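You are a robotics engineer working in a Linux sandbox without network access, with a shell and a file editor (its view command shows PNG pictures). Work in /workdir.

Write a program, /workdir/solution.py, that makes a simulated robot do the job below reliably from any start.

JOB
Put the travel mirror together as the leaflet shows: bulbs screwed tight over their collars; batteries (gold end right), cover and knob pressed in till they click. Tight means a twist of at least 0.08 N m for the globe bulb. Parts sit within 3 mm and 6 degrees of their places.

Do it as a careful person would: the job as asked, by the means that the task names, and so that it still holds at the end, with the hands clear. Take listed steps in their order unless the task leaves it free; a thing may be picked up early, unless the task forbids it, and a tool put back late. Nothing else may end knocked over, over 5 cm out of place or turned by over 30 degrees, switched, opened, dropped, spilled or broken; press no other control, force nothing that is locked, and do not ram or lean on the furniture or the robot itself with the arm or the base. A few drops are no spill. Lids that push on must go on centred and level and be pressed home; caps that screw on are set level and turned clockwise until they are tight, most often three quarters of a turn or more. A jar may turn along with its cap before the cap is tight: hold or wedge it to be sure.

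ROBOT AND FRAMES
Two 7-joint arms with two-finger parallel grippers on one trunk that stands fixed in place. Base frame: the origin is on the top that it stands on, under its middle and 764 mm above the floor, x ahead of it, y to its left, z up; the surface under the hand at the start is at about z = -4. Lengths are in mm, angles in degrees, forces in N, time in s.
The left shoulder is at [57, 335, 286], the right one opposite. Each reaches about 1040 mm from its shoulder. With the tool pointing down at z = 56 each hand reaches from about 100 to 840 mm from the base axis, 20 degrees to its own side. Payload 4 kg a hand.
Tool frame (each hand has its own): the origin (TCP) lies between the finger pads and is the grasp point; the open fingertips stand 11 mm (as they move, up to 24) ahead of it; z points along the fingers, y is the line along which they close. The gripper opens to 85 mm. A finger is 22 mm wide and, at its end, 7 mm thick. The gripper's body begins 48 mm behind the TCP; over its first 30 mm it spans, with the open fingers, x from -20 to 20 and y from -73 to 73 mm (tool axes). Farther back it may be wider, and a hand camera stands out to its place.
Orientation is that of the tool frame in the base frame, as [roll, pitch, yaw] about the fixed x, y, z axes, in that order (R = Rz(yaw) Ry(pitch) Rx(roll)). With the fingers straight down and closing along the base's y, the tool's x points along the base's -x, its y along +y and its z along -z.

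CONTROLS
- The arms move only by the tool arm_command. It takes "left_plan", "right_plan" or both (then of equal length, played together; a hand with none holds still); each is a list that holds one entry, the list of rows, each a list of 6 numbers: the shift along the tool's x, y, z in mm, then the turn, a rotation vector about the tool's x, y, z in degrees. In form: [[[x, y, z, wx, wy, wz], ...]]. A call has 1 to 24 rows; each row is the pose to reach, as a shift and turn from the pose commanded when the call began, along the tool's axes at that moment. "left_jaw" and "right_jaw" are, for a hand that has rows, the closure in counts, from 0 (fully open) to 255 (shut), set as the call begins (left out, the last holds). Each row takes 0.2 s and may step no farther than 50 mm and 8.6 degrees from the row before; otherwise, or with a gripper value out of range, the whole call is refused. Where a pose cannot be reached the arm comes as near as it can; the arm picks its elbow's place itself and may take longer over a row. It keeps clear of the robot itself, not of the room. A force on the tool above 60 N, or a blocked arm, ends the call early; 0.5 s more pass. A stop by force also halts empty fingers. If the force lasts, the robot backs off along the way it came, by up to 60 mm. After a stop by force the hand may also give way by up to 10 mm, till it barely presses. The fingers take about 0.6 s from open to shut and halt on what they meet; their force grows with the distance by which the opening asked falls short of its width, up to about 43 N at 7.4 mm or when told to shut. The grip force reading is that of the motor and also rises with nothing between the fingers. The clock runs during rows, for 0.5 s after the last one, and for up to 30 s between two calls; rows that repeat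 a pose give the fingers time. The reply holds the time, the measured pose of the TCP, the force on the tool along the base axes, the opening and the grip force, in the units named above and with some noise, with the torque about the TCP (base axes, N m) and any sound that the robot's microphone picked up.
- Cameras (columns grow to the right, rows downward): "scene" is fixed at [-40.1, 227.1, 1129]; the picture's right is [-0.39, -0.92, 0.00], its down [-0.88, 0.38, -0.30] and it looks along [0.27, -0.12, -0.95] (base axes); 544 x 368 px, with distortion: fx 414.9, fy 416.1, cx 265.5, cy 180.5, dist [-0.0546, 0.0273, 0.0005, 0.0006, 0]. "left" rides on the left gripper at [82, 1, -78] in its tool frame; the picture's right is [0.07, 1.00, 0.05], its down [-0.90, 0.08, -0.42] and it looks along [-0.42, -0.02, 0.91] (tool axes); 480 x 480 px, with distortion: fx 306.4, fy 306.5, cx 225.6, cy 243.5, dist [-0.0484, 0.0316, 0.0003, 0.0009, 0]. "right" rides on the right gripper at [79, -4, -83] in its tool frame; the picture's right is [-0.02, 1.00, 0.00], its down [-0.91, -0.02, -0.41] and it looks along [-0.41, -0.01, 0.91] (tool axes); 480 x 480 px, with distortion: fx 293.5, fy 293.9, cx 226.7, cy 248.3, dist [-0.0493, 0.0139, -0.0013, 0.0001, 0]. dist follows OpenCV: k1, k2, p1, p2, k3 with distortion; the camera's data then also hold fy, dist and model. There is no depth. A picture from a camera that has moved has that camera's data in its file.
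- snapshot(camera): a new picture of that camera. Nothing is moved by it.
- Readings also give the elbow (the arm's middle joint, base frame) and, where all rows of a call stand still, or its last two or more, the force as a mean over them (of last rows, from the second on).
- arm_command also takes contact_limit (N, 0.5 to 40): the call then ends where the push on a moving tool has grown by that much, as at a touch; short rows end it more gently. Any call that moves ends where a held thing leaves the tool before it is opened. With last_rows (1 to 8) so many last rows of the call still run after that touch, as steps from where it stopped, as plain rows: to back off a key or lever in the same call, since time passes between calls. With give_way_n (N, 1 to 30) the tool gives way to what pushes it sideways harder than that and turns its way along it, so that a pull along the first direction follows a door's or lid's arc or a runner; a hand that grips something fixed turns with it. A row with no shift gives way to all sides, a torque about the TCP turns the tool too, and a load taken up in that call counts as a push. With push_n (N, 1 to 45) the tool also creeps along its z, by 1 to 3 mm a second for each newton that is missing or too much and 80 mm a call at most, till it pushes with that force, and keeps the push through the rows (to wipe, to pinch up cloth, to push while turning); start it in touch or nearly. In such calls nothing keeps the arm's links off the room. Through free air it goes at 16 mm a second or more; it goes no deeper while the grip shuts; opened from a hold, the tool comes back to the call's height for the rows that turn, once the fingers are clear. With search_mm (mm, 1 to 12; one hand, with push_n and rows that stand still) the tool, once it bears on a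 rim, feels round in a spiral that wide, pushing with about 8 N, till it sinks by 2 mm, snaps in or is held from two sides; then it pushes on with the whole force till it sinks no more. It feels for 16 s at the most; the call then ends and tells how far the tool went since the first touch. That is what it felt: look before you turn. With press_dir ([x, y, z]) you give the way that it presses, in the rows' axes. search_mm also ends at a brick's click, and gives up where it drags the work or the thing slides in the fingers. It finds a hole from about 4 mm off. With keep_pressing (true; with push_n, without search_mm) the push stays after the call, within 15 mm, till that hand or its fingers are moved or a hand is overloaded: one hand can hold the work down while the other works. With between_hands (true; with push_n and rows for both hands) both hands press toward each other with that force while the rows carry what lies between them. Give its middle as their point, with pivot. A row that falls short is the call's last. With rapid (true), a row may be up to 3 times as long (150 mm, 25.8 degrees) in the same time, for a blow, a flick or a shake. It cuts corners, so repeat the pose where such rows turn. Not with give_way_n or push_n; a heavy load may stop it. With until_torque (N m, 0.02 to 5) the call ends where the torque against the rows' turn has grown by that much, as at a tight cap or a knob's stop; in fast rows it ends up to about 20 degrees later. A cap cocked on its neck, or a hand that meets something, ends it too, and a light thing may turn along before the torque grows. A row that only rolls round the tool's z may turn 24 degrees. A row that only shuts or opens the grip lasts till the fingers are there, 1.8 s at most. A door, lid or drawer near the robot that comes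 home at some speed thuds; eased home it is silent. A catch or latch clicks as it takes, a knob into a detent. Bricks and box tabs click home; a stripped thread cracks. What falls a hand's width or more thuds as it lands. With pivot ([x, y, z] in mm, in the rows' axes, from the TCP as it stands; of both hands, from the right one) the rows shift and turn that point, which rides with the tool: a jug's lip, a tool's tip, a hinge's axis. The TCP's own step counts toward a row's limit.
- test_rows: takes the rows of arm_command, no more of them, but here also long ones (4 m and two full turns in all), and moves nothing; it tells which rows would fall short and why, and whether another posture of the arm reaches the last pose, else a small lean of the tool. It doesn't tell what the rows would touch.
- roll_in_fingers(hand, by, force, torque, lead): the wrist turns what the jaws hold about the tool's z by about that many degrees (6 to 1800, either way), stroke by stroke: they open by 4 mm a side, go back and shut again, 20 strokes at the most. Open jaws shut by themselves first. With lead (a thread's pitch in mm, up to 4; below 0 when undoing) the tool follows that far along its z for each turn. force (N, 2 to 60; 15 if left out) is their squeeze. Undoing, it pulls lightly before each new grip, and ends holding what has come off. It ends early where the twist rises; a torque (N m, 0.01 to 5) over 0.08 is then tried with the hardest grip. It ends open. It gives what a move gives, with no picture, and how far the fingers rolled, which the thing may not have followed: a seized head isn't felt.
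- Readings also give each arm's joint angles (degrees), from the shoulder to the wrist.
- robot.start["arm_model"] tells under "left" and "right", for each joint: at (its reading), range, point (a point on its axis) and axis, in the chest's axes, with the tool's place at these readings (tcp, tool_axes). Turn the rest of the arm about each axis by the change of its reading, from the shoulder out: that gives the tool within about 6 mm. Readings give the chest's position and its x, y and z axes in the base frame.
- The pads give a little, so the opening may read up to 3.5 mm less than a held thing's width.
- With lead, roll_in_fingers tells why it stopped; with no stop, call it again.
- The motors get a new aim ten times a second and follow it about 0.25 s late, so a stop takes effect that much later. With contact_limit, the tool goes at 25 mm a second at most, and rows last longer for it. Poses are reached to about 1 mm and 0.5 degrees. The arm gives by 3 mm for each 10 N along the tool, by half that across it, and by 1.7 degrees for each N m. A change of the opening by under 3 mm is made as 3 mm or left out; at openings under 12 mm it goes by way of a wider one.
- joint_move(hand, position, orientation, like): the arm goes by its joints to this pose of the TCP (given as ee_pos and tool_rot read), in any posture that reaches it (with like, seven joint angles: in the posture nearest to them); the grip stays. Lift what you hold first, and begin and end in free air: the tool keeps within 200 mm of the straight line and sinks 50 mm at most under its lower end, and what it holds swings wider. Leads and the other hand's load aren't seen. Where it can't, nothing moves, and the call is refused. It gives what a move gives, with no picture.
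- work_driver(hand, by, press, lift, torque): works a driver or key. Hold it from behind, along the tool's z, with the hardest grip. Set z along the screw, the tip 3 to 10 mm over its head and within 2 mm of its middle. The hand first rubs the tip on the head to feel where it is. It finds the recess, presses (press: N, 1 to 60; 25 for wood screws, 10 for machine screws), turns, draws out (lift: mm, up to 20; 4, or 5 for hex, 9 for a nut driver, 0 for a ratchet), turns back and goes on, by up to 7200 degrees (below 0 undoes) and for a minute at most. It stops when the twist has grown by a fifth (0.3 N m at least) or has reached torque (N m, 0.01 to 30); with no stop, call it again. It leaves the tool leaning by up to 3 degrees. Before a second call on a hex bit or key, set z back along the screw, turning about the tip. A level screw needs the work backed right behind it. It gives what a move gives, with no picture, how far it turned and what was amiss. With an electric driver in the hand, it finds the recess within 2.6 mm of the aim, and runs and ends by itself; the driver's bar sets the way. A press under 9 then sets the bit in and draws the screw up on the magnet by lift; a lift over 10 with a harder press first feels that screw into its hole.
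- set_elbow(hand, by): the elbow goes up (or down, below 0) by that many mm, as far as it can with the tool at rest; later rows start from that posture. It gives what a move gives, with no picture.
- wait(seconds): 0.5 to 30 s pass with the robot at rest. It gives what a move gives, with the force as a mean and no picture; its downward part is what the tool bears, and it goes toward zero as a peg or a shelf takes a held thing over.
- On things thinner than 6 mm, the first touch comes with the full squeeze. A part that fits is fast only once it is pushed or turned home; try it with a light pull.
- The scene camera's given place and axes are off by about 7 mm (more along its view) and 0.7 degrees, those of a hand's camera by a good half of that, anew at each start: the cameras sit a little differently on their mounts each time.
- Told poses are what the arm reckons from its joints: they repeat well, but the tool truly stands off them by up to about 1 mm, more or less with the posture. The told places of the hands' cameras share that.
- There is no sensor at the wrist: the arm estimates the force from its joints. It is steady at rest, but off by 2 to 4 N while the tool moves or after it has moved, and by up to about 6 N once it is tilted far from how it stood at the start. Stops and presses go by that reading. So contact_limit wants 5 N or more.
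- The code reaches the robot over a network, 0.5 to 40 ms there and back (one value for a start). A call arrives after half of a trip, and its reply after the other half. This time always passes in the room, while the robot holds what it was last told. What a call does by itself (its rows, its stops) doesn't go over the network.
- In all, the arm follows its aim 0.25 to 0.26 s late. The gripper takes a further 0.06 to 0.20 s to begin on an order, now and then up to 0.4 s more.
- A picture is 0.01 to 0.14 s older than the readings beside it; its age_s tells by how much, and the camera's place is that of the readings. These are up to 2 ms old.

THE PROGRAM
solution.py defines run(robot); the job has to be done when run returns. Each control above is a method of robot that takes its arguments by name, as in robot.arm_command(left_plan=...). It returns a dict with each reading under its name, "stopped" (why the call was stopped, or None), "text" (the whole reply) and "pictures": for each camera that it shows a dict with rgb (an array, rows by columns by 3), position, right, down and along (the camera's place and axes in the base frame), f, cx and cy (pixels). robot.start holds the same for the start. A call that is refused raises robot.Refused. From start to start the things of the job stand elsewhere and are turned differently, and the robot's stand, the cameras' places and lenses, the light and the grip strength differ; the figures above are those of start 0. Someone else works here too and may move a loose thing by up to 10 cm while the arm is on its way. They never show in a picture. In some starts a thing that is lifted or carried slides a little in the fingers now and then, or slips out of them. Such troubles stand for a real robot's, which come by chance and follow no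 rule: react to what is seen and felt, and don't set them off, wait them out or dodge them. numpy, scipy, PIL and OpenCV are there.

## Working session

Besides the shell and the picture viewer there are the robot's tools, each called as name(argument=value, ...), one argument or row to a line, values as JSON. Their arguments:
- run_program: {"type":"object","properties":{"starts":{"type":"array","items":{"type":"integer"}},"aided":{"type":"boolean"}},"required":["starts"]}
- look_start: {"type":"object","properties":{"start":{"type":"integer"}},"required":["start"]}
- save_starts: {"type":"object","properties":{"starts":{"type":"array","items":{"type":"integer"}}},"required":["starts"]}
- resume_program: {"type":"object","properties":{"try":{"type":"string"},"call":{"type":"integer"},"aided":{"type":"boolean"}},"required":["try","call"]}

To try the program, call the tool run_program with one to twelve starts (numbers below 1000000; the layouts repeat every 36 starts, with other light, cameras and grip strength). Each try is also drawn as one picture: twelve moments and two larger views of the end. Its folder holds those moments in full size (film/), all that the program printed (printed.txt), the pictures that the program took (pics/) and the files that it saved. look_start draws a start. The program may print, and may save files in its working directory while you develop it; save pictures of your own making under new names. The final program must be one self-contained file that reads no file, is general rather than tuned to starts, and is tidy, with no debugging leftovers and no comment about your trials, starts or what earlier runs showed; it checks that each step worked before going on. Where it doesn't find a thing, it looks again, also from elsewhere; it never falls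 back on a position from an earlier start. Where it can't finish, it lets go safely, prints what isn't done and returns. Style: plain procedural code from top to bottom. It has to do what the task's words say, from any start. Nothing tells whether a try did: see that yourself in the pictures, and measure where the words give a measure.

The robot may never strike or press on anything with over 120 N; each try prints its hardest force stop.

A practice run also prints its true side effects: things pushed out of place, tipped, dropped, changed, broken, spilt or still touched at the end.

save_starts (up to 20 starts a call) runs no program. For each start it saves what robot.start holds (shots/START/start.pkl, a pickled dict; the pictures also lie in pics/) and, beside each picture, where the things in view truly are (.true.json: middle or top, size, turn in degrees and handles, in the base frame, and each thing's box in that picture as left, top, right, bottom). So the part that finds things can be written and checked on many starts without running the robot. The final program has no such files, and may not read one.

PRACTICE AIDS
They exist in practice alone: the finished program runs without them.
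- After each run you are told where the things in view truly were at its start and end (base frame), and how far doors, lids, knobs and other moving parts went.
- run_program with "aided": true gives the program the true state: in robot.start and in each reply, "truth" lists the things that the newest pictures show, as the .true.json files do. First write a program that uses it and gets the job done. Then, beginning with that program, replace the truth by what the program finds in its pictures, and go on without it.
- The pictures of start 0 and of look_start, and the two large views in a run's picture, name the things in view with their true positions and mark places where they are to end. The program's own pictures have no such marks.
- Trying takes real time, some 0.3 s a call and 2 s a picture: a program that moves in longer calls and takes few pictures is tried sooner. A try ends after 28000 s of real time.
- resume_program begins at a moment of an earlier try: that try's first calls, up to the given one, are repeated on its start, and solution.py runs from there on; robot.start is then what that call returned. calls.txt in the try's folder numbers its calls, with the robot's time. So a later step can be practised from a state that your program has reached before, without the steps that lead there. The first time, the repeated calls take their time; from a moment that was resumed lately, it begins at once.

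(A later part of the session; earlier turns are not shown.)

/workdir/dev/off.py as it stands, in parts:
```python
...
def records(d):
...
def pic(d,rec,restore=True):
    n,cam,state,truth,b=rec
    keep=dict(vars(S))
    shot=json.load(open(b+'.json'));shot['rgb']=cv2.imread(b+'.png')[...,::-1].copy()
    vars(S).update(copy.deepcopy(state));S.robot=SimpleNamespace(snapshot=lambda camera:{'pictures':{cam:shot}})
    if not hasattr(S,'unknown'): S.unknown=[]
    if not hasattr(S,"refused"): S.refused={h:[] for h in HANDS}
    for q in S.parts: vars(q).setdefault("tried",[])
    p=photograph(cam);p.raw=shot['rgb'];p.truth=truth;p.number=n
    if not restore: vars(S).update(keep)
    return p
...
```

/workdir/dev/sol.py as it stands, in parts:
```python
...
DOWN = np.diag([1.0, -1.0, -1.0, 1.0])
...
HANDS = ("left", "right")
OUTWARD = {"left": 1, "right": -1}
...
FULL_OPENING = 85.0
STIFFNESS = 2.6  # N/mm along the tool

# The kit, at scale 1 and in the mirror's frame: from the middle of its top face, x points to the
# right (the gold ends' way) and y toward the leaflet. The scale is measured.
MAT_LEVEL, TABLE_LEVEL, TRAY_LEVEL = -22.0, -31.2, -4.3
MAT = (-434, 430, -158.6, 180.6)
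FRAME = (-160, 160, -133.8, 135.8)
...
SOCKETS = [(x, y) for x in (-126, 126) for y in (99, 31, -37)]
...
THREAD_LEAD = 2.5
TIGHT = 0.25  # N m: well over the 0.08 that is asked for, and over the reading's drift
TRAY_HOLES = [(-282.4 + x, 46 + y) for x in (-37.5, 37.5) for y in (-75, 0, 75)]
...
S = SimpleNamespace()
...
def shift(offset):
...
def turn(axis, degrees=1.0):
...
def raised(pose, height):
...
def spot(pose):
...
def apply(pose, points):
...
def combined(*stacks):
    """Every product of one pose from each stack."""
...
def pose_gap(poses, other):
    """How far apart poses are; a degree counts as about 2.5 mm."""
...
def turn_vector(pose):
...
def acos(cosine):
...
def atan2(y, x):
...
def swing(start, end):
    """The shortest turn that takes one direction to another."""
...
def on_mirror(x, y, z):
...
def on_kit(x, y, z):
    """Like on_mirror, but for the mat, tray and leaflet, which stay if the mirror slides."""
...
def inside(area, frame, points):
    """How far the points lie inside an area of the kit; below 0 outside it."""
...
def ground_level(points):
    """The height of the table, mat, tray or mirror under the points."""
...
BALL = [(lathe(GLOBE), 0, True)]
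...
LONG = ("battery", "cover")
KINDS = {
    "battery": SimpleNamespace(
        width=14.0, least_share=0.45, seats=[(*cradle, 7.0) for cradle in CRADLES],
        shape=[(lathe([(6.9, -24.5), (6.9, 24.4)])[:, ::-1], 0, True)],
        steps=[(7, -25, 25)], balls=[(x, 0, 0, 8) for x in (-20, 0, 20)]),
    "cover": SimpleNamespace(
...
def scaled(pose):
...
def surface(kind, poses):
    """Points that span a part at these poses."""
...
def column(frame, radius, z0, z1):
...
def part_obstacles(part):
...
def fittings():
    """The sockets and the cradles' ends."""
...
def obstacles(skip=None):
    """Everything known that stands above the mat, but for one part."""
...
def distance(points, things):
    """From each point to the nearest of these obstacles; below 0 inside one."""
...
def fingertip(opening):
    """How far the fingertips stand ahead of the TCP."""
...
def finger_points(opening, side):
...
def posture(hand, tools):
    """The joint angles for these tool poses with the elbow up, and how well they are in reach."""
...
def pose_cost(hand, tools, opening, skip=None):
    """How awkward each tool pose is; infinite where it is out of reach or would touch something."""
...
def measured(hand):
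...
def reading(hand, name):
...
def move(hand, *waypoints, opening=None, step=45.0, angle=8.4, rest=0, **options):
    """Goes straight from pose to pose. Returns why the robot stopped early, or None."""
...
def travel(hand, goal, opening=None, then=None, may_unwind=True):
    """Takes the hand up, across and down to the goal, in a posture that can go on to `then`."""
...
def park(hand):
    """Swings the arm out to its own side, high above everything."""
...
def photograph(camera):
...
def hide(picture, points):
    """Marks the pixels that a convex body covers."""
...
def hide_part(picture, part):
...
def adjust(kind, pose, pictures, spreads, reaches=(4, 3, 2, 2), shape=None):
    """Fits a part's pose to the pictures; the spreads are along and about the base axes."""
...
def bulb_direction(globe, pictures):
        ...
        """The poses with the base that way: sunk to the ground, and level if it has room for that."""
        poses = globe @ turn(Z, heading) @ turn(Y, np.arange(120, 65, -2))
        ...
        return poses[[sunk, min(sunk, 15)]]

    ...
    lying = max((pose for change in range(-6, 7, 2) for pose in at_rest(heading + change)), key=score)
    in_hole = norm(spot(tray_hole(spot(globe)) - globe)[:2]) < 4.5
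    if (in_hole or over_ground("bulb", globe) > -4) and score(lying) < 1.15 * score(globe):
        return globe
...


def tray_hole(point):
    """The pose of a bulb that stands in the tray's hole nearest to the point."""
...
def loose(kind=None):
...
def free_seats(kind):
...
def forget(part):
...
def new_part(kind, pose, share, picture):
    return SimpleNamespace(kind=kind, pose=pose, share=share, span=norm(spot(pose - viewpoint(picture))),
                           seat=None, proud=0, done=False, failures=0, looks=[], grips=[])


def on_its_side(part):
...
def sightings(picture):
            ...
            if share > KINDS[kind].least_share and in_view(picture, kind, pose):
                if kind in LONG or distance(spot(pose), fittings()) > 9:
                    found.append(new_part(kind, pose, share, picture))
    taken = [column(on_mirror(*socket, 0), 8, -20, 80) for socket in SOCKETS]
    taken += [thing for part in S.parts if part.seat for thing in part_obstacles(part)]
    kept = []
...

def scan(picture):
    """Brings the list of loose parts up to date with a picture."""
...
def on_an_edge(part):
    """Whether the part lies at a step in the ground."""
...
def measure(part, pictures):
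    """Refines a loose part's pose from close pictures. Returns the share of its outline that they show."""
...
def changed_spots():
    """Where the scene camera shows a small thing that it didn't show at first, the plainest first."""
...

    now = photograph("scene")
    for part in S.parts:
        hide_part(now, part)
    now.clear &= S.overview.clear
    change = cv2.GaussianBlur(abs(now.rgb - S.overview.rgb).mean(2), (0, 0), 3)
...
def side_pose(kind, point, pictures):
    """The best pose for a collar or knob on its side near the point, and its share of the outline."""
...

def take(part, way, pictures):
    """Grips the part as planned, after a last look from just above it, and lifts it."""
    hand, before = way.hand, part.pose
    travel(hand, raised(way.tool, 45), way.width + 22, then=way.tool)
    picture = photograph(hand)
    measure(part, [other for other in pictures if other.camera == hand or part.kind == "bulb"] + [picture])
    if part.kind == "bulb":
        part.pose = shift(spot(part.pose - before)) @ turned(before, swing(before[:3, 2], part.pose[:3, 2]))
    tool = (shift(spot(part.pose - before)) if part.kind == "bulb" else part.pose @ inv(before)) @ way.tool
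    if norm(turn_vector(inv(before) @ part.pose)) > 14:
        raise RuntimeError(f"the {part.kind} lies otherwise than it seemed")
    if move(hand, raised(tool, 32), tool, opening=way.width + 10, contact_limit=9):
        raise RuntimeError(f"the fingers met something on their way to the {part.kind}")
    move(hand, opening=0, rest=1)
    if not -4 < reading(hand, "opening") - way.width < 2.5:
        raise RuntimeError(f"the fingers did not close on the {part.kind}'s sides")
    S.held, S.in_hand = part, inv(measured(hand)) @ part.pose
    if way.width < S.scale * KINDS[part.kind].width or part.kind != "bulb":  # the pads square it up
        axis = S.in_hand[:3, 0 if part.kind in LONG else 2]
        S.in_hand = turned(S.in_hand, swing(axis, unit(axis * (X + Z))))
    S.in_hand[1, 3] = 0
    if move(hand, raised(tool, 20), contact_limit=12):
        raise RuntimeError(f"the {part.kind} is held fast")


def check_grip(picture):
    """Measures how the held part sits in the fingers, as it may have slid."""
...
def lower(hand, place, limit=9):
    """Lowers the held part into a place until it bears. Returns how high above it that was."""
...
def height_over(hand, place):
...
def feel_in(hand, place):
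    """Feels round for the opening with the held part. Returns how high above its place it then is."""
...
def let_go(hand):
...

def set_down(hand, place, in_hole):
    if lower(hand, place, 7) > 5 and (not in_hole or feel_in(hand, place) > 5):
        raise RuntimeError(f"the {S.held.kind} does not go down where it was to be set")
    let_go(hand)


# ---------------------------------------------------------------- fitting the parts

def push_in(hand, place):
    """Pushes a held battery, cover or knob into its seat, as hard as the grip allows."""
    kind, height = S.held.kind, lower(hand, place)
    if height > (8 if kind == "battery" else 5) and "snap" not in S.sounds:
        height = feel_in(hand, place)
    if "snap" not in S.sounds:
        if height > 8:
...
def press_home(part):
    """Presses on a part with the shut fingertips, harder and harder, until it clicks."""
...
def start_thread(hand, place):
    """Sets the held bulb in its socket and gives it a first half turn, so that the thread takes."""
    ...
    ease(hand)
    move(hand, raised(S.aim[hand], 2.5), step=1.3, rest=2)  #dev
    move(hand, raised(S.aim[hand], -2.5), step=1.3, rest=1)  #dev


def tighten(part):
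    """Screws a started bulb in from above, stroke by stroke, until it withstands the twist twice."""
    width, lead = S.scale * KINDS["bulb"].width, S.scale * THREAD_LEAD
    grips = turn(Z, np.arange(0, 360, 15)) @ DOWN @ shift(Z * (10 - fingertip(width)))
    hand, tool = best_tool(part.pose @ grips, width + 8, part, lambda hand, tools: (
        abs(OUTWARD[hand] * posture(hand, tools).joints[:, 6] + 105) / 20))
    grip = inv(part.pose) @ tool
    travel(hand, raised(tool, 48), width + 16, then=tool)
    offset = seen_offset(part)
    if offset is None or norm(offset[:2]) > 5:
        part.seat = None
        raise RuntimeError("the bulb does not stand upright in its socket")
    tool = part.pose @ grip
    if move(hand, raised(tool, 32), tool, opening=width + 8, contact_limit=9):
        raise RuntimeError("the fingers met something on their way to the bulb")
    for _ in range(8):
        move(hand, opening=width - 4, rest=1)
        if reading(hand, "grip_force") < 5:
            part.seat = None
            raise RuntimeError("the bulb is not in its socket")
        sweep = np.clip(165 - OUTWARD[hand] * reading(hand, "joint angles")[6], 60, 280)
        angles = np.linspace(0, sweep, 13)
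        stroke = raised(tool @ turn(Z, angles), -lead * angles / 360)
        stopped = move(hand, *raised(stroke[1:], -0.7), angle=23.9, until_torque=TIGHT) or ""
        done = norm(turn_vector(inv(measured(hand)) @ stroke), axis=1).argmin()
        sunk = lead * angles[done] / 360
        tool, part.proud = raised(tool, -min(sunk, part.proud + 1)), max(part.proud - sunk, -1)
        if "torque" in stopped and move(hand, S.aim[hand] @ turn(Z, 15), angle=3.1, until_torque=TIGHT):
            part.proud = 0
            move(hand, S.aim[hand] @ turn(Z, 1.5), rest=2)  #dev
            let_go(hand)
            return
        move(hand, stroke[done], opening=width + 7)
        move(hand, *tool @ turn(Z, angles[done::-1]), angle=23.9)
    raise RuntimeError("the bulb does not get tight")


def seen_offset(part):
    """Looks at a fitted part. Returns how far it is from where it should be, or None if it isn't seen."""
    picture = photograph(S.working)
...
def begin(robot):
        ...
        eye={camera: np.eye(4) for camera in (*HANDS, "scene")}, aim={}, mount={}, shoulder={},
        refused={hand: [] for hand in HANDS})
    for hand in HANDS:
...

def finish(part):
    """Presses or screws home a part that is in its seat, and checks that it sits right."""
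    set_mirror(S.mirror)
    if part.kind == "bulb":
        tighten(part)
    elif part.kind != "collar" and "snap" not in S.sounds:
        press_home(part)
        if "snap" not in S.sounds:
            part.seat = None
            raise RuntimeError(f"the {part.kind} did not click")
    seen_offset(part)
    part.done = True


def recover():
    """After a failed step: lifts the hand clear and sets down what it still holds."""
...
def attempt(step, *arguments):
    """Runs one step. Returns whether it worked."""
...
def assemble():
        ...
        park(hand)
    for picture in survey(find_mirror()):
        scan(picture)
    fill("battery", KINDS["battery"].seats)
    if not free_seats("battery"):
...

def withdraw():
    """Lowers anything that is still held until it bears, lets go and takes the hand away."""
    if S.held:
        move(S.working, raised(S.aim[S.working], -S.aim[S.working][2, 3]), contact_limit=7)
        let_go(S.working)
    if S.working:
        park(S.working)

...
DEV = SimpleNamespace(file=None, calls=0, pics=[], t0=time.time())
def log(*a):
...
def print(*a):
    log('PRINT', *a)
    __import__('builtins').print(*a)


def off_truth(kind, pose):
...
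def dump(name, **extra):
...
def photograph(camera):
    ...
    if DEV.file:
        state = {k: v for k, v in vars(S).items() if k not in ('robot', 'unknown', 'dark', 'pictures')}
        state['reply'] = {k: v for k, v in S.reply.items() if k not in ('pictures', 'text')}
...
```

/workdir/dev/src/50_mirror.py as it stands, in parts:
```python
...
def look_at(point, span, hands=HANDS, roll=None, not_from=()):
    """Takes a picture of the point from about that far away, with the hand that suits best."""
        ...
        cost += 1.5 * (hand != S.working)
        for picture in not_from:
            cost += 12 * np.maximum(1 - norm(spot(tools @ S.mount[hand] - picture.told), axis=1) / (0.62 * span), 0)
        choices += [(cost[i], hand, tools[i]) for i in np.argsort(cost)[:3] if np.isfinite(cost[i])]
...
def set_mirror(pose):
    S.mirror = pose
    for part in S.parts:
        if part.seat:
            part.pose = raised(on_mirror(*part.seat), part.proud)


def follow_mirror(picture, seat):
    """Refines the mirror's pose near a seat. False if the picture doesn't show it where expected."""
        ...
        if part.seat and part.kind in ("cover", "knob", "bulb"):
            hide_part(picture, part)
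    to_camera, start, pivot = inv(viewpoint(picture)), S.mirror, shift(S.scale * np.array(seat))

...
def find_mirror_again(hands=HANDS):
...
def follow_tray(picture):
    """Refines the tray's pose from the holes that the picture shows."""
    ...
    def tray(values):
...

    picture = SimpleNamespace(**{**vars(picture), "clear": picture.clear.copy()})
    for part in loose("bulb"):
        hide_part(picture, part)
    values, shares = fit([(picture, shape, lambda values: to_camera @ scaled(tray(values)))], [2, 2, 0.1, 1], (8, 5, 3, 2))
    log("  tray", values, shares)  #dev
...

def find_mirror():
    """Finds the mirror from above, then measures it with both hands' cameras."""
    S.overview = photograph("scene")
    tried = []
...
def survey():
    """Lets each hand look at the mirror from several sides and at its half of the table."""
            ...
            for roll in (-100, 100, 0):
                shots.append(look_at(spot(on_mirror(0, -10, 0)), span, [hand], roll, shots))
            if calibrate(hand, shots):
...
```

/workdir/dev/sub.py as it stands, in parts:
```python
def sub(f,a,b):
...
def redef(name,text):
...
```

```bash
cd /workdir/dev; export OMP_NUM_THREADS=1; cat > src/70_plan.py <<'E'
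# ---------------------------------------------------------------- choosing grips

def holds(part):
    """Ways to hold the part: (frames with y across the grip, width, depth past the middle, pitches, cost).

    From a cost of LOOSE_HOLD on, they only serve to move it to a better spot.
    """
    kind, centre, axis = part.kind, shift(spot(part.pose)), part.pose[:3, 2]
    width, depth = S.scale * KINDS[kind].width, S.scale * KINDS[kind].seats[0][2] - 2.7
    heading = centre @ turn(Z, atan2(axis[1], axis[0]))
    slight, steep = [0, 6, 12, 20, 30, 40], [0, 15, 30, 42, 52, 60]
    if kind == "battery":
        by_ends = combined(part.pose, turn(Z, [90, 270]), shift(np.outer([0, -6, 6], X)))
        return [(part.pose @ turn(Z, [0, 180]), width, depth, slight, 0), (by_ends, 49.5 * S.scale, depth, [0, 12], LOOSE_HOLD)]
    if kind == "cover":  # off its middle, so that the camera sees one end
        return [(part.pose @ turn(Z, [0, 180]) @ shift(X * offset), width, depth, slight, cost)
                for offset, cost in ((35, 0), (70, 2), (0, 3), (-35, 4), (-70, 6))]
    if kind != "bulb" and abs(axis[2]) > 0.7:
        frames = centre @ swing(Z, axis * np.sign(axis[2])) @ turn(Z, np.arange(0, 360, 15))
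        return [(frames, width, depth, slight, 0), (frames, width, -2.5, [0], 6)]
    if kind != "bulb":
        return [(heading @ turn(Z, [0, 180]), width, width / 2 - 3, steep, 0),
                (heading @ turn(Z, [90, 270]), 16.3 * S.scale, 0, [0, 12], LOOSE_HOLD)]
    skews = np.arange(0, 360, 18)
    frames = heading @ turn(Z, skews)
    to_base = -frames[:, :3, 1] @ axis
    by_globe = abs(to_base) < 0.35
    found = [(frames[by_globe], width, width / 2 - 3, slight if axis[2] > 0.9 else steep, 0),
             (frames[by_globe], width, 3, [0, 12], 4)]
    for frame, share in zip(frames[~by_globe], to_base[~by_globe]):  # one pad on the neck's rim
        more = S.scale * max(22 * abs(share) + 12.5 * np.sqrt(1 - min(share ** 2, 1)) - 20, 0)
        found.append(((frame @ shift(Y * np.sign(share) * more / 2))[None], width + more, 3, [0], LOOSE_HOLD))
    if abs(axis[2]) < 0.5:
        by_base = shift(-35 * S.scale * axis) @ frames[skews % 180 == 0]
        found.append((by_base, 11.6 * S.scale, min(3, width / 2 - 2.5 - 35 * S.scale * axis[2]), [0, 12], LOOSE_HOLD + 2))
    return found


def grips(part, firm):
    """For each hand and way to hold the part: (hand, tool poses, width, their costs)."""
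    found = []
    for frames, width, depth, pitches, cost in holds(part):
        for pitch in sorted({*pitches, *-np.array(pitches)}) if cost < LOOSE_HOLD or not firm else ():
            past_middle = min(10, (depth - 11 * abs(np.sin(np.radians(pitch)))) / np.cos(np.radians(pitch)))
            tools = frames @ turn(Y, pitch) @ DOWN @ shift(Z * (past_middle - fingertip(width)))
            costs = cost + 3 * np.maximum(-tools[:, 2, 0], 0)
            for failed in part.grips:
                costs = costs + 5 * (abs(tools[:, :3, 1] @ failed[:3, 1]) > 0.93) + 5 * (pose_gap(tools, failed) < 25)
            if part.kind == "bulb":
                fingers = apply(tools, np.r_[finger_points(width + 10, -1), finger_points(width + 10, 1)])
                costs[distance(fingers, part_obstacles(part)).min(1) < 1.5] = np.inf
            for hand in HANDS:
                effort = pose_cost(hand, tools, width + 10, part) + abs(posture(hand, tools).joints[:, 6]) / 200
                if np.isfinite(costs + effort).any():
                    found.append((hand, tools, width, costs + effort + 4 * (hand != S.working)))
    return sorted(found, key=lambda grip: grip[3].min())


def plan(part, choices, places, most_lean, liking=None):
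    """The best of these grips for setting the part at one of these poses, or None."""
    best = None
    for hand, tools, width, costs in choices:
        ends = places[None] @ (inv(part.pose) @ tools)[:, None]
        leans = acos(-ends[..., 2, 2])
        costs = np.where(leans.min(1) > most_lean, np.inf, costs)
        for i in np.argsort(costs)[:5]:
            if costs[i] >= (best.cost if best else np.inf):
                break
            usable = leans[i] <= most_lean
            totals = costs[i] + pose_cost(hand, ends[i, usable], width + 8, part) + 5 * leans[i, usable] / most_lean
            totals += abs(posture(hand, ends[i, usable]).joints[:, 6] - posture(hand, tools[i]).joints[6]) / 200
            totals += liking(hand, ends[i, usable]) if liking else 0
            if totals.min() < (best.cost if best else np.inf):
                best = SimpleNamespace(cost=totals.min(), hand=hand, tool=tools[i], width=width,
                                       place=places[usable][totals.argmin()], seat=None, in_hole=False)
    return best


def plan_to_seat(part, choices, seats):
    spins = {"battery": [0], "cover": [0, 180]}.get(part.kind, np.arange(0, 360, 15))

    def liking(hand, tools):
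        if part.kind == "bulb":  # leave the wrist room to screw
            return OUTWARD[hand] * posture(hand, tools).joints[:, 6] / 80 + 2
        return norm(spot(tools @ S.mount[hand] - S.mirror)[:, :2], axis=1) / 100

    for seat in seats:
        way = plan(part, choices, on_mirror(*seat) @ turn(Z, spins), 13 if part.kind in ("battery", "bulb") else 21, liking)
        if way:
            way.seat = seat
            return way
    return None


def hole_places(part):
    """The poses of a bulb in those holes of the tray that are free and can be reached from above."""
    others = [thing for other in loose() if other is not part for thing in part_obstacles(other)]
    holes = tray_holes()
    spare = np.max([posture(hand, raised(holes, 12) @ DOWN).spare for hand in HANDS], axis=0)
    free = (distance(spot(holes), others) > 26) & (norm(spot(holes - part.pose), axis=1) > 5)
    return combined(holes[free & (spare > 15)], turn(Z, np.arange(0, 360, 20)))


def direct_plan(part, seats):
    """A way to set the part in a seat, or to stand a bulb in the tray, where it can be taken from above."""
    choices = grips(part, True)
    way = plan_to_seat(part, choices, seats) if part.kind != "bulb" or part.pose[2, 2] > 0.9 else None
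    if way is None and part.kind == "bulb" and len(hole_places(part)):
        way = plan(part, choices, hole_places(part), 66)
        if way:
            way.in_hole = True
    return way


def open_spots(part):
    """For a few spots on the ground with room for the part, the best first, the frames that it fits in."""
    spots = apply(scaled(S.kit), np.array([(x, y, 0) for x in range(-480, 481, 30) for y in range(-300, 181, 30)]))
    spots[:, 2] = ground_level(spots)
    things = obstacles(part) + S.unknown
    room = np.minimum(distance(spots + 8 * Z, things), 80)
    reach = [posture(hand, shift(spots + 20 * Z) @ DOWN).spare for hand in HANDS]
    on_mat, away = inside(MAT, S.kit, spots), norm(spots - spot(part.pose), axis=1)
    cost = -room - np.minimum(reach, 110).sum(0) / 4 + away / 20 - 20 * (on_mat > 0)
    usable = (room > 40) & (abs(on_mat) > 30) & (np.max(reach, 0) > 15)
    chosen = []
    for point in spots[usable][np.argsort(cost[usable])]:
        if len(chosen) < 10 and all(norm(point - spot(other[0])) > 80 for other in chosen):
            frames = shift(point) @ turn(Z, atan2(S.kit[1, 0], S.kit[0, 0]) + np.arange(0, 360, 30))
            body = apply(scaled(set_on(frames, part.kind)), np.array(KINDS[part.kind].balls, float)[:, :3])
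            frames = frames[(distance(body, things).min(1) > 25) & (np.ptp(ground_level(body), axis=1) < 1)]
            chosen += [frames] if len(frames) else []
    return chosen


def set_on(frames, kind, tilt=None):
    """The poses of a part that rests on the ground at these frames; without a tilt, as it lies best."""
    attitude = turn(Y, 67 * (kind == "bulb") if tilt is None else tilt)
    return frames @ raised(attitude, -surface(kind, attitude)[:, 2].min())


def plan_to_open_spot(part, seats):
    """A way to move an awkwardly placed part to an open spot, from which it can go on."""
    choices, pose = grips(part, False), part.pose
    rolls = turn(Z, 0 if part.kind in LONG else np.arange(0, 360, 30))

    def onward_cost(frame):
        part.pose = set_on(frame, part.kind)
        way, part.pose = direct_plan(part, seats), pose
        return way.cost if way else np.inf

    for tilt in {"bulb": (67, 105, 140), "collar": (0, 90), "knob": (0, 90)}.get(part.kind, (0,)):
        for frames in open_spots(part):
            if plan(part, choices, combined(set_on(frames, part.kind, tilt), rolls), 62):
                costs = np.array([onward_cost(frame) for frame in (frames if part.kind in (*LONG, "bulb") else frames[:1])])
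                frames = frames[np.resize(costs, len(frames)) < costs.min() + 8]
                way = len(frames) and plan(part, choices, combined(set_on(frames, part.kind, tilt), rolls), 62)
                if way:
                    return way
    return None


def best_tool(tools, opening, skip, liking, hands=HANDS):
    """The hand and the one of these tool poses that suit best."""
    costs = {hand: pose_cost(hand, tools, opening, skip) + liking(hand, tools) + 5 * (hand != S.working) for hand in hands}
    hand = min(hands, key=lambda hand: costs[hand].min(initial=np.inf))
    if not np.isfinite(costs[hand]).any():
        raise RuntimeError("no hand can get there")
    return hand, tools[costs[hand].argmin()]


E
python3 - <<'E'
from sub import *
sub('10_head.py','STIFFNESS = 2.6  # N/mm along the tool\n','STIFFNESS = 2.6  # N/mm along the tool\nLOOSE_HOLD = 8  # the cost from which a hold is not good enough to fit a part with\n')
redef('tray_hole','''
def tray_holes():
    """The poses of bulbs that stand in the tray."""
    return S.tray @ shift(S.scale * np.array([(*hole, TRAY_LEVEL + 21.6) for hole in TRAY_HOLES]))
''')
sub('60_parts.py','norm(spot(tray_hole(spot(globe)) - globe)[:2]) < 4.5','norm(spot(tray_holes() - globe)[:, :2], axis=1).min() < 4.5')
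sub('60_parts.py','''                if kind in LONG or distance(spot(pose), fittings()) > 9:
''','''                if kind in LONG or distance(spot(pose), fittings()) > 9 or kind != "knob" and share > 0.88:
''')
sub('60_parts.py','''    taken = [column(on_mirror(*socket, 0), 8, -20, 80) for socket in SOCKETS]
    taken += [''','''    taken = [''')
sub('50_mirror.py','''        for picture in not_from:
            cost += 12 * np.maximum(1 - norm(spot(tools @ S.mount[hand] - picture.told), axis=1)''','''        for camera in not_from:
            cost += 12 * np.maximum(1 - norm(spot(tools @ S.mount[hand] - camera), axis=1)''')
sub('50_mirror.py','span, [hand], roll, shots))','span, [hand], roll, [shot.told for shot in shots]))')
redef('inspect','''
def inspect(part, seats):
    """Looks closely at a loose part and measures it. Returns the pictures."""
    way = direct_plan(part, seats)
    hands, roll = ([way.hand], posture(way.hand, way.tool).joints[6]) if way else (HANDS, None)
    pictures = [look_at(spot(part.pose), 260 if part.kind == "cover" else 220, hands, roll, S.poor_views[-2:])]
    scan(pictures[0])
    if any(other is part for other in S.parts):
        if part.kind == "bulb":
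            follow_tray(pictures[0])
        plain = norm(spot(tray_holes() - part.pose), axis=1).min() < 7 if part.kind == "bulb" else (
            not on_an_edge(part) and inside(FRAME, S.mirror, spot(part.pose)[None]) < 0)
        for _ in range(on_its_side(part) + (not plain or part.pose[2, 2] < 0.95 or part.failures > 0)):
            pictures.append(look_at(spot(part.pose), 220, [S.working], roll, [picture.told for picture in pictures]))
        if measure(part, pictures) > 0.4:
            return pictures
    S.poor_views.append(pictures[0].told)
    scan(look_at(spot(part.pose), 330, not_from=S.poor_views[-1:]))
    raise RuntimeError(f"the {part.kind} is not where it was seen")
''')
redef('take','''
def take(part, way, pictures):
    """Grips the part as planned, after a last look from just above it, and lifts it."""
    hand, before = way.hand, part.pose
    travel(hand, raised(way.tool, 45), way.width + 22, then=way.tool)
    pictures = [other for other in pictures if other.camera == hand or len(pictures) > 1] + [photograph(hand)]
    spreads = [2, 2, 1 if part.kind == "bulb" else 0.02, 0.01, 0.01, 3 * (part.kind in LONG) + 0.01]
    pose, shares = adjust(part.kind, before, pictures, spreads, (7, 5, 3, 2), BALL if part.kind == "bulb" else None)
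    log("  last look", spot(pose - before), turn_vector(pose @ inv(before))[2], shares, off_truth(part.kind, pose))  #dev
    if shares[-1] < 0.3:
        scan(look_at(spot(before), 280))
        part.grips.append(way.tool)
        raise RuntimeError(f"the {part.kind} is no longer where it was")
    part.pose, tool = pose, pose @ inv(before) @ way.tool
    part.grips.append(tool)
    if move(hand, raised(tool, 32), tool, opening=way.width + 10, contact_limit=9):
        raise RuntimeError(f"the fingers met something on their way to the {part.kind}")
    move(hand, opening=0, rest=1)
    if not -4 < reading(hand, "opening") - way.width < 2.5:
        raise RuntimeError(f"the fingers did not close on the {part.kind}'s sides")
    S.held, S.in_hand = part, shift(spot(inv(measured(hand)) @ tool) * (X + Z)) @ inv(tool) @ pose
    if move(hand, raised(tool, 20), contact_limit=12):
        raise RuntimeError(f"the {part.kind} is held fast")
    part.grips = []
''')
redef('set_down','''
def set_down(hand, place, in_hole):
    """Carries the held part to a place on the ground or in the tray, and leaves it there."""
    tool = place @ inv(S.in_hand)
    travel(hand, raised(tool, 55), then=tool)
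    picture, local = photograph(hand), inv(S.tray) @ place
    check_grip(picture)
    if in_hole:
        follow_tray(picture)
        place = S.tray @ local
    if lower(hand, place, 7) > 5 and in_hole and feel_in(hand, place) > 5:
        raise RuntimeError("the bulb does not go into the tray's hole")
    let_go(hand)
''')
sub('80_handle.py','''    move(hand, raised(S.aim[hand], 2.5), step=1.3, rest=2)  #dev
    move(hand, raised(S.aim[hand], -2.5), step=1.3, rest=1)  #dev
''','')
redef('tighten','''
def tighten(part):
    """Screws a started bulb in from above, stroke by stroke, until it withstands the twist four times."""
    width, lead = S.scale * KINDS["bulb"].width, S.scale * THREAD_LEAD
    from_above = turn(Z, np.arange(0, 360, 15)) @ DOWN @ shift(Z * (10 - fingertip(width)))
    hand, tool = best_tool(part.pose @ from_above, width + 8, part, lambda hand, tools: (
        abs(OUTWARD[hand] * posture(hand, tools).joints[:, 6] + 105) / 20))
    grip = inv(part.pose) @ tool
    travel(hand, raised(tool, 48), width + 16, then=tool)
    check_seat(part)
    tool = part.pose @ grip
    if pose_gap(S.aim[hand], raised(tool, 48)) > 15:
        travel(hand, raised(tool, 48), width + 16, then=tool)
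    if move(hand, raised(tool, 32), tool, opening=width + 8, contact_limit=9):
        raise RuntimeError("the fingers met something on their way to the bulb")
    withstood = 0
    for _ in range(14):
        move(hand, opening=width - 4, rest=1)
        if reading(hand, "grip_force") < 5:
            raise RuntimeError("the fingers did not close on the bulb")
        sweep = np.clip(165 - OUTWARD[hand] * reading(hand, "joint angles")[6], 60, 280)
        angles = np.linspace(0, sweep, 13)
        stroke = raised(tool @ turn(Z, angles), -lead * angles / 360)
        stopped = move(hand, *raised(stroke[1:], -0.7), angle=23.9, until_torque=TIGHT)
        done = pose_gap(stroke, measured(hand)).argmin()
        sunk = lead * angles[done] / 360
        tool, part.proud = raised(tool, -min(sunk, part.proud + 1)), max(part.proud - sunk, -1)
        withstood *= angles[done] < 50
        while "torque" in (stopped or ""):
            withstood += 1
            if withstood == 4:
                part.proud = 0
                let_go(hand)
                return
            stopped = move(hand, S.aim[hand] @ turn(Z, 18), angle=3.1, until_torque=TIGHT)
        move(hand, stroke[done], opening=width + 7)
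        move(hand, *tool @ turn(Z, angles[done::-1]), angle=23.9)
    raise RuntimeError("the bulb does not get tight")
''')
redef('seen_offset','''
def check_seat(part):
    """Makes sure that the part is seen in its seat, if need be from elsewhere. Returns how high it stands."""
    shape, views = BALL if part.kind == "bulb" else None, []
    set_mirror(S.mirror)
    while len(views) < 4:
        picture = look_at(spot(part.pose), 220, [S.working], not_from=views) if views else photograph(S.working)
        views.append(picture.told)
        if not follow_mirror(picture, part.seat) and len(views) == 2:
            find_mirror_again([S.working])
        pose, shares = adjust(part.kind, part.pose, [picture], [1] * 6, (9, 6, 3, 2), shape)
        offset = spot(inv(part.pose) @ pose)
        log("  in seat", part.kind, offset, shares, off_truth(part.kind, part.pose))  #dev
        if shares[0] > 0.5 and norm(offset[:2]) < 4:
            return offset[2]
    part.seat = None
    raise RuntimeError(f"the {part.kind} is not in its seat")
''')
sub('50_mirror.py','''    for part in S.parts:
        if part.seat and part.kind in ("cover", "knob", "bulb"):
            hide_part(picture, part)
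''','''    picture = without(picture, [part for part in S.parts if part.seat and part.kind in ("cover", "knob", "bulb")])
''')
sub('50_mirror.py','''    picture = SimpleNamespace(**{**vars(picture), "clear": picture.clear.copy()})
    for part in loose("bulb"):
        hide_part(picture, part)
''','''    picture = without(picture, loose("bulb"))
''')
redef('hide_part','''
def without(picture, parts):
    """A copy of the picture in which these parts and the held one are masked out."""
    picture = SimpleNamespace(**{**vars(picture), "clear": picture.clear.copy()})
    for part in parts + [S.held] * bool(S.held):
        hide(picture, surface(part.kind, part.pose))
    return picture
''')
sub('80_handle.py','    hide_part(picture, part)\n','')
sub('60_parts.py','''    now = photograph("scene")
    for part in S.parts:
        hide_part(now, part)
''','''    now = without(photograph("scene"), S.parts)
''')
redef('advance','''
def advance(part, seats):
    """Takes a loose part and fits it in one of the seats, or sets it down where it can be taken better."""
    pictures = inspect(part, seats)
    way = direct_plan(part, seats) or plan_to_open_spot(part, seats)
    if not way:
        raise RuntimeError(f"no way was found to take the {part.kind}")
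    log("plan", part.kind, "seat" if way.seat else "tray" if way.in_hole else "spot", way.hand, "cost", float(way.cost), "lean", float(acos(-way.tool[2, 2])), "w", float(way.width), spot(way.place))  #dev
    hand, local = way.hand, inv(S.mirror) @ way.place
    take(part, way, pictures)
    if way.seat is None:
        set_down(hand, way.place, way.in_hole)
        return
    tool = way.place @ inv(S.in_hand)
    travel(hand, raised(tool, 55), then=tool)
    picture = photograph(hand)
    check_grip(picture)
    if not follow_mirror(picture, way.seat):
        find_mirror_again([hand])
        travel(hand, raised(S.mirror @ local @ inv(S.in_hand), 55))
    place, S.sounds = S.mirror @ local, ""
    if part.kind == "bulb":
        start_thread(hand, place)
    elif part.kind != "collar":
        push_in(hand, place)
    elif lower(hand, place) > 4 and feel_in(hand, place) > 10:
        raise RuntimeError("the collar does not go over its socket")
    part.seat, part.proud = way.seat, height_over(hand, place) if part.kind == "bulb" else 0
    let_go(hand)
    finish(part)
''')
redef('finish','''
def finish(part):
    """Presses or screws home a part that is in its seat, and checks that it sits right."""
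    set_mirror(S.mirror)
    if part.kind == "bulb":
        tighten(part)
    elif part.kind != "collar" and "snap" not in S.sounds:
        press_home(part)
        if "snap" not in S.sounds:
            part.seat = None
            raise RuntimeError(f"the {part.kind} did not click")
    if check_seat(part) > 2.2 and part.kind == "bulb":
        tighten(part)
    part.done = True
''')
redef('recover','''
def recover(use_tray):
    """After a failed step: lifts the hand clear and sets down what it still holds."""
    hand, part = S.working, S.held
    if hand is None or part is None and reading(hand, "opening") > FULL_OPENING - 3:
        return
    if part is None or move(hand, raised(S.aim[hand], 25), contact_limit=8):
        let_go(hand)
        return
    part.pose = measured(hand) @ S.in_hand
    in_hole = use_tray and part.kind == "bulb" and part.pose[2, 2] > 0.95
    attitude = shift(-spot(part.pose)) @ part.pose
    places = hole_places(part) if in_hole else combined(
        np.concatenate(open_spots(part)), raised(attitude, -surface(part.kind, attitude)[:, 2].min()))
    _, tool = best_tool(places @ inv(S.in_hand), reading(hand, "opening") + 9, part,
                        lambda hand, tools: pose_gap(tools, S.aim[hand]) / 150, [hand])
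    set_down(hand, tool @ S.in_hand, in_hole)
''')
redef('search','''
def examine(point, kind):
    """Looks closely at a spot where something new lies; a collar or knob may be on its side there."""
    pictures = [look_at(point, 220)]
    scan(pictures[0])
    known = distance(point, [thing for part in S.parts for thing in part_obstacles(part)]) < 12
    if kind in ("collar", "knob") and not loose(kind) and not known:
        for _ in range(2):
            pictures.append(look_at(point, 220, [S.working], not_from=[picture.told for picture in pictures]))
            scan(pictures[-1])
        pose, share = side_pose(kind, point, pictures)
        if share > 0.54 and not loose(kind):
            S.parts.append(new_part(kind, pose, share, pictures[0]))


def search(kind):
    """Looks where the table has changed, then all over it, until it finds a loose part of that kind."""
    if S.working:
        attempt(park, S.working)
    for point in changed_spots():
        attempt(examine, point, kind)
        if loose(kind):
            return
    inner = [(x, y) for x in (-390, -130, 130, 390) for y in (-200, -20, 150)]
    outer = [(-380, 380), (-590, 250), (-590, 0), (-590, -250), (-380, -380), (-130, -380)]
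    for x, y in inner[::1 if kind in ("cover", "bulb") else -1] + outer + [(-x, y) for x, y in outer[::-1]]:
        place = spot(on_kit(x, y, MAT_LEVEL))
        attempt(lambda: scan(look_at(place, S.chance.uniform(270, 340), roll=S.chance.uniform(-90, 90))))
        if loose(kind):
            return
''')
redef('fill','''
def next_part(kind, seats):
    """The loose part to take next, and the free seats in the order in which to try them."""
    def gap(part, seat):
        return norm(spot(part.pose - on_mirror(*seat))[:2])

    def urgency(part):
        hemmed_in = kind == "bulb" and min(gap(part, seat) for seat in seats) < 90  # once its neighbours stand
        return part.share + 0.9 * (part.pose[2, 2] > 0.9) + 1.8 * hemmed_in - part.failures

    parts = sorted(loose(kind), key=urgency, reverse=True)
    chosen = next((part for part in parts if part.failures < 3 and grips(part, False)), parts[0])
    others = [part for part in loose() if part is not chosen]
    seats = sorted(seats, key=lambda seat: -min([120] + [gap(part, seat) for part in others]))
    first = max(chosen.failures - 1, 0) % len(seats)
    return chosen, seats[first:] + seats[:first]


def fill(kind, seats):
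    """Fits parts of one kind until these seats are taken."""
    searches = 0
    for _ in range(5 * len(seats) + 8):
        unfinished = [part for part in S.parts if part.kind == kind and part.seat and not part.done and part.failures < 8]
        free = [seat for seat in free_seats(kind) if seat in seats]
        dump(DEV.calls)  #dev
        if unfinished:
            part = unfinished[0]
            worked = attempt(finish, part)
        elif free and loose(kind):
            part, free = next_part(kind, free)
            log("=====", kind, spot(part.pose), "->", np.array(free[0]))  #dev
            worked = attempt(advance, part, free)
        elif free and searches < 2:
            log("===== search", kind)  #dev
            search(kind)
            searches += not loose(kind)
            continue
        else:
            return
        if not worked:
            part.failures += 1
            if not any(attempt(recover, use_tray) for use_tray in (True, False, False, False)):
                put_down_here()
            if part.failures > 5 and part.seat is None:
                forget(part)
''')
sub('90_job.py','''    for picture in survey(find_mirror()):
        scan(picture)
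''','''    find_mirror()
    survey()
''')
redef('withdraw','''
def withdraw():
    if S.held:
        put_down_here()
    if S.working:
        park(S.working)
''')
sub('90_job.py','''def examine(point''','''def put_down_here():
    """Lowers the held part until it bears and lets go."""
    move(S.working, raised(S.aim[S.working], -S.aim[S.working][2, 3]), contact_limit=7)
    let_go(S.working)


def examine(point''')
sub('90_job.py','refused={hand','overview=None, poor_views=[], refused={hand')
# dev
sub('95_dev.py','''    __import__('builtins').print(*a)

''','''    if 'Not done' in str(a[0]): __import__('builtins').print(*a)

''')
sub('95_dev.py',"'dark', 'pictures')}","'dark', 'pictures', 'overview')}")
E
python3 build.py lib; cd ..; sed -i 's/vars(q).setdefault("tried",\[\])/vars(q).setdefault("grips",[])/' dev/off.py; sed -i 's/, looks=\[\]//' dev/src/60_parts.py; python3 -m pyflakes dev/sol.py 2>&1 | head; cat dev/t23.py; python3 -c "
import sys;sys.path.insert(0,'dev')
from off import *
print({t['name'] for r in records('017_start36').values() for t in r[3] or []})"
```

```text
1924 lines
python3.13: No module named pyflakes
from off import *
def true_pose(part,T):
    t=nearest(T,part.kind,part.pose)
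    if norm(centre(part.kind,part.pose)-t['centre'])>15: return
    if part.kind=='bulb':
        a=part.pose[:3,2];d=spot(part.pose)-t['centre']
        yaw=atan2(d[1],d[0]) if acos(a[2])>125 or acos(a[2])<50 else atan2(a[1],a[0])
        P=turn(Z,yaw)@turn(Y,t['tilt']);part.pose=shift(t['centre'])@P@shift(8*S.scale*Z)
    elif part.kind=='collar': part.pose=shift(t['centre'])@(shift(-spot(part.pose))@part.pose if t['tilt']>5 else np.eye(4))
    else: part.pose=shift(t['centre'])@turn(Z,atan2(part.pose[1,0],part.pose[0,0]))
def load(d):
    st,T=pickle.load(open(f'/workdir/dev/st/{d}.pkl','rb'));vars(S).update(st)
    for part in loose(): true_pose(part,T);part.proud=0;part.done=False
    return T
if __name__=='__main__':
  for d in SURVEYS[int(sys.argv[1])::2]:
    load(d);o=[d[9:]]
    for kind in KINDS:
        o.append('| %s'%(kind[:3]))
        for part,seat in zip(sorted(loose(kind),key=lambda p:-p.share-(p.pose[2,2]>.9)),KINDS[kind].seats):
            t0=time.time();s=''
            try:
                for _ in range(4):
                    w=next_move(part,seat);s+='%s%s%d'%(w.goal[:2] if w.goal!='seat' else '',w.hand[0].upper(),acos(-w.tool[2,2]))+('(c%d)'%w.cost if w.cost>14 else '');S.working=w.hand;part.pose=w.place
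                    if w.goal=='seat': break
                    s+='>'
            except RuntimeError: s+='NONE'+str(spot(part.pose).round())
            part.seat=seat;set_mirror(S.mirror)
            o.append(s+('[%ds]'%(time.time()-t0) if time.time()-t0>6 else ''))
    print(*o)
{'globe bulb', 'battery', 'travel mirror', 'chrome collar'}
```

```bash
cd /workdir; ls; ls dev dev/src; wc -l dev/src/*; cat dev/build.py
```

```text
dev
pics
runs
shots
solution.py
start0
v
dev:
base0.py
base1.py
build.py
cal.pkl
e0.pkl
e1.pkl
g0.py
lg.sh
mont.py
off.py
pk.py
sh2.py
show.py
sol.py
src
src_bak1
src_bak2
st
sub.py
t1.py
t10.py
t11.py
t12.py
t13.py
t14.py
t15.py
t16.py
t17.py
t18.py
t19.py
t2.py
t20.py
t21.py
t22.py
t23.py
t3.py
t30.py
t31.py
t32.py
t33.py
t34.py
t35.py
t36.py
t37.py
t38.py
t39.py
t4.py
t5.py
t6.py
t7.py
t8.py
t9.py
x1.py

dev/src:
10_head.py
15_kinds.py
20_world.py
30_arm.py
40_vision.py
50_mirror.py
60_parts.py
70_plan.py
80_handle.py
90_job.py
95_dev.py
  159 dev/src/10_head.py
   50 dev/src/15_kinds.py
  135 dev/src/20_world.py
  182 dev/src/30_arm.py
  170 dev/src/40_vision.py
  253 dev/src/50_mirror.py
  304 dev/src/60_parts.py
  170 dev/src/70_plan.py
  220 dev/src/80_handle.py
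  204 dev/src/90_job.py
   77 dev/src/95_dev.py
 1924 total
import glob,sys,re
final='final' in sys.argv
extra=[a for a in sys.argv[1:] if a.endswith('.py')]
src=''.join(open(f).read() for f in sorted(glob.glob('/workdir/dev/src/*.py')) if not(final and 'dev.py' in f))
if final: src=''.join(l for l in src.splitlines(True) if not l.rstrip().endswith('#dev')).rstrip()+'\n'
else: open('/workdir/dev/sol.py','w').write(src)
if 'lib' not in sys.argv: open('/workdir/solution.py','w').write(src+''.join(open(f).read() for f in extra))
compile(src,'s','exec'); print(len(src.splitlines()),'lines')
```

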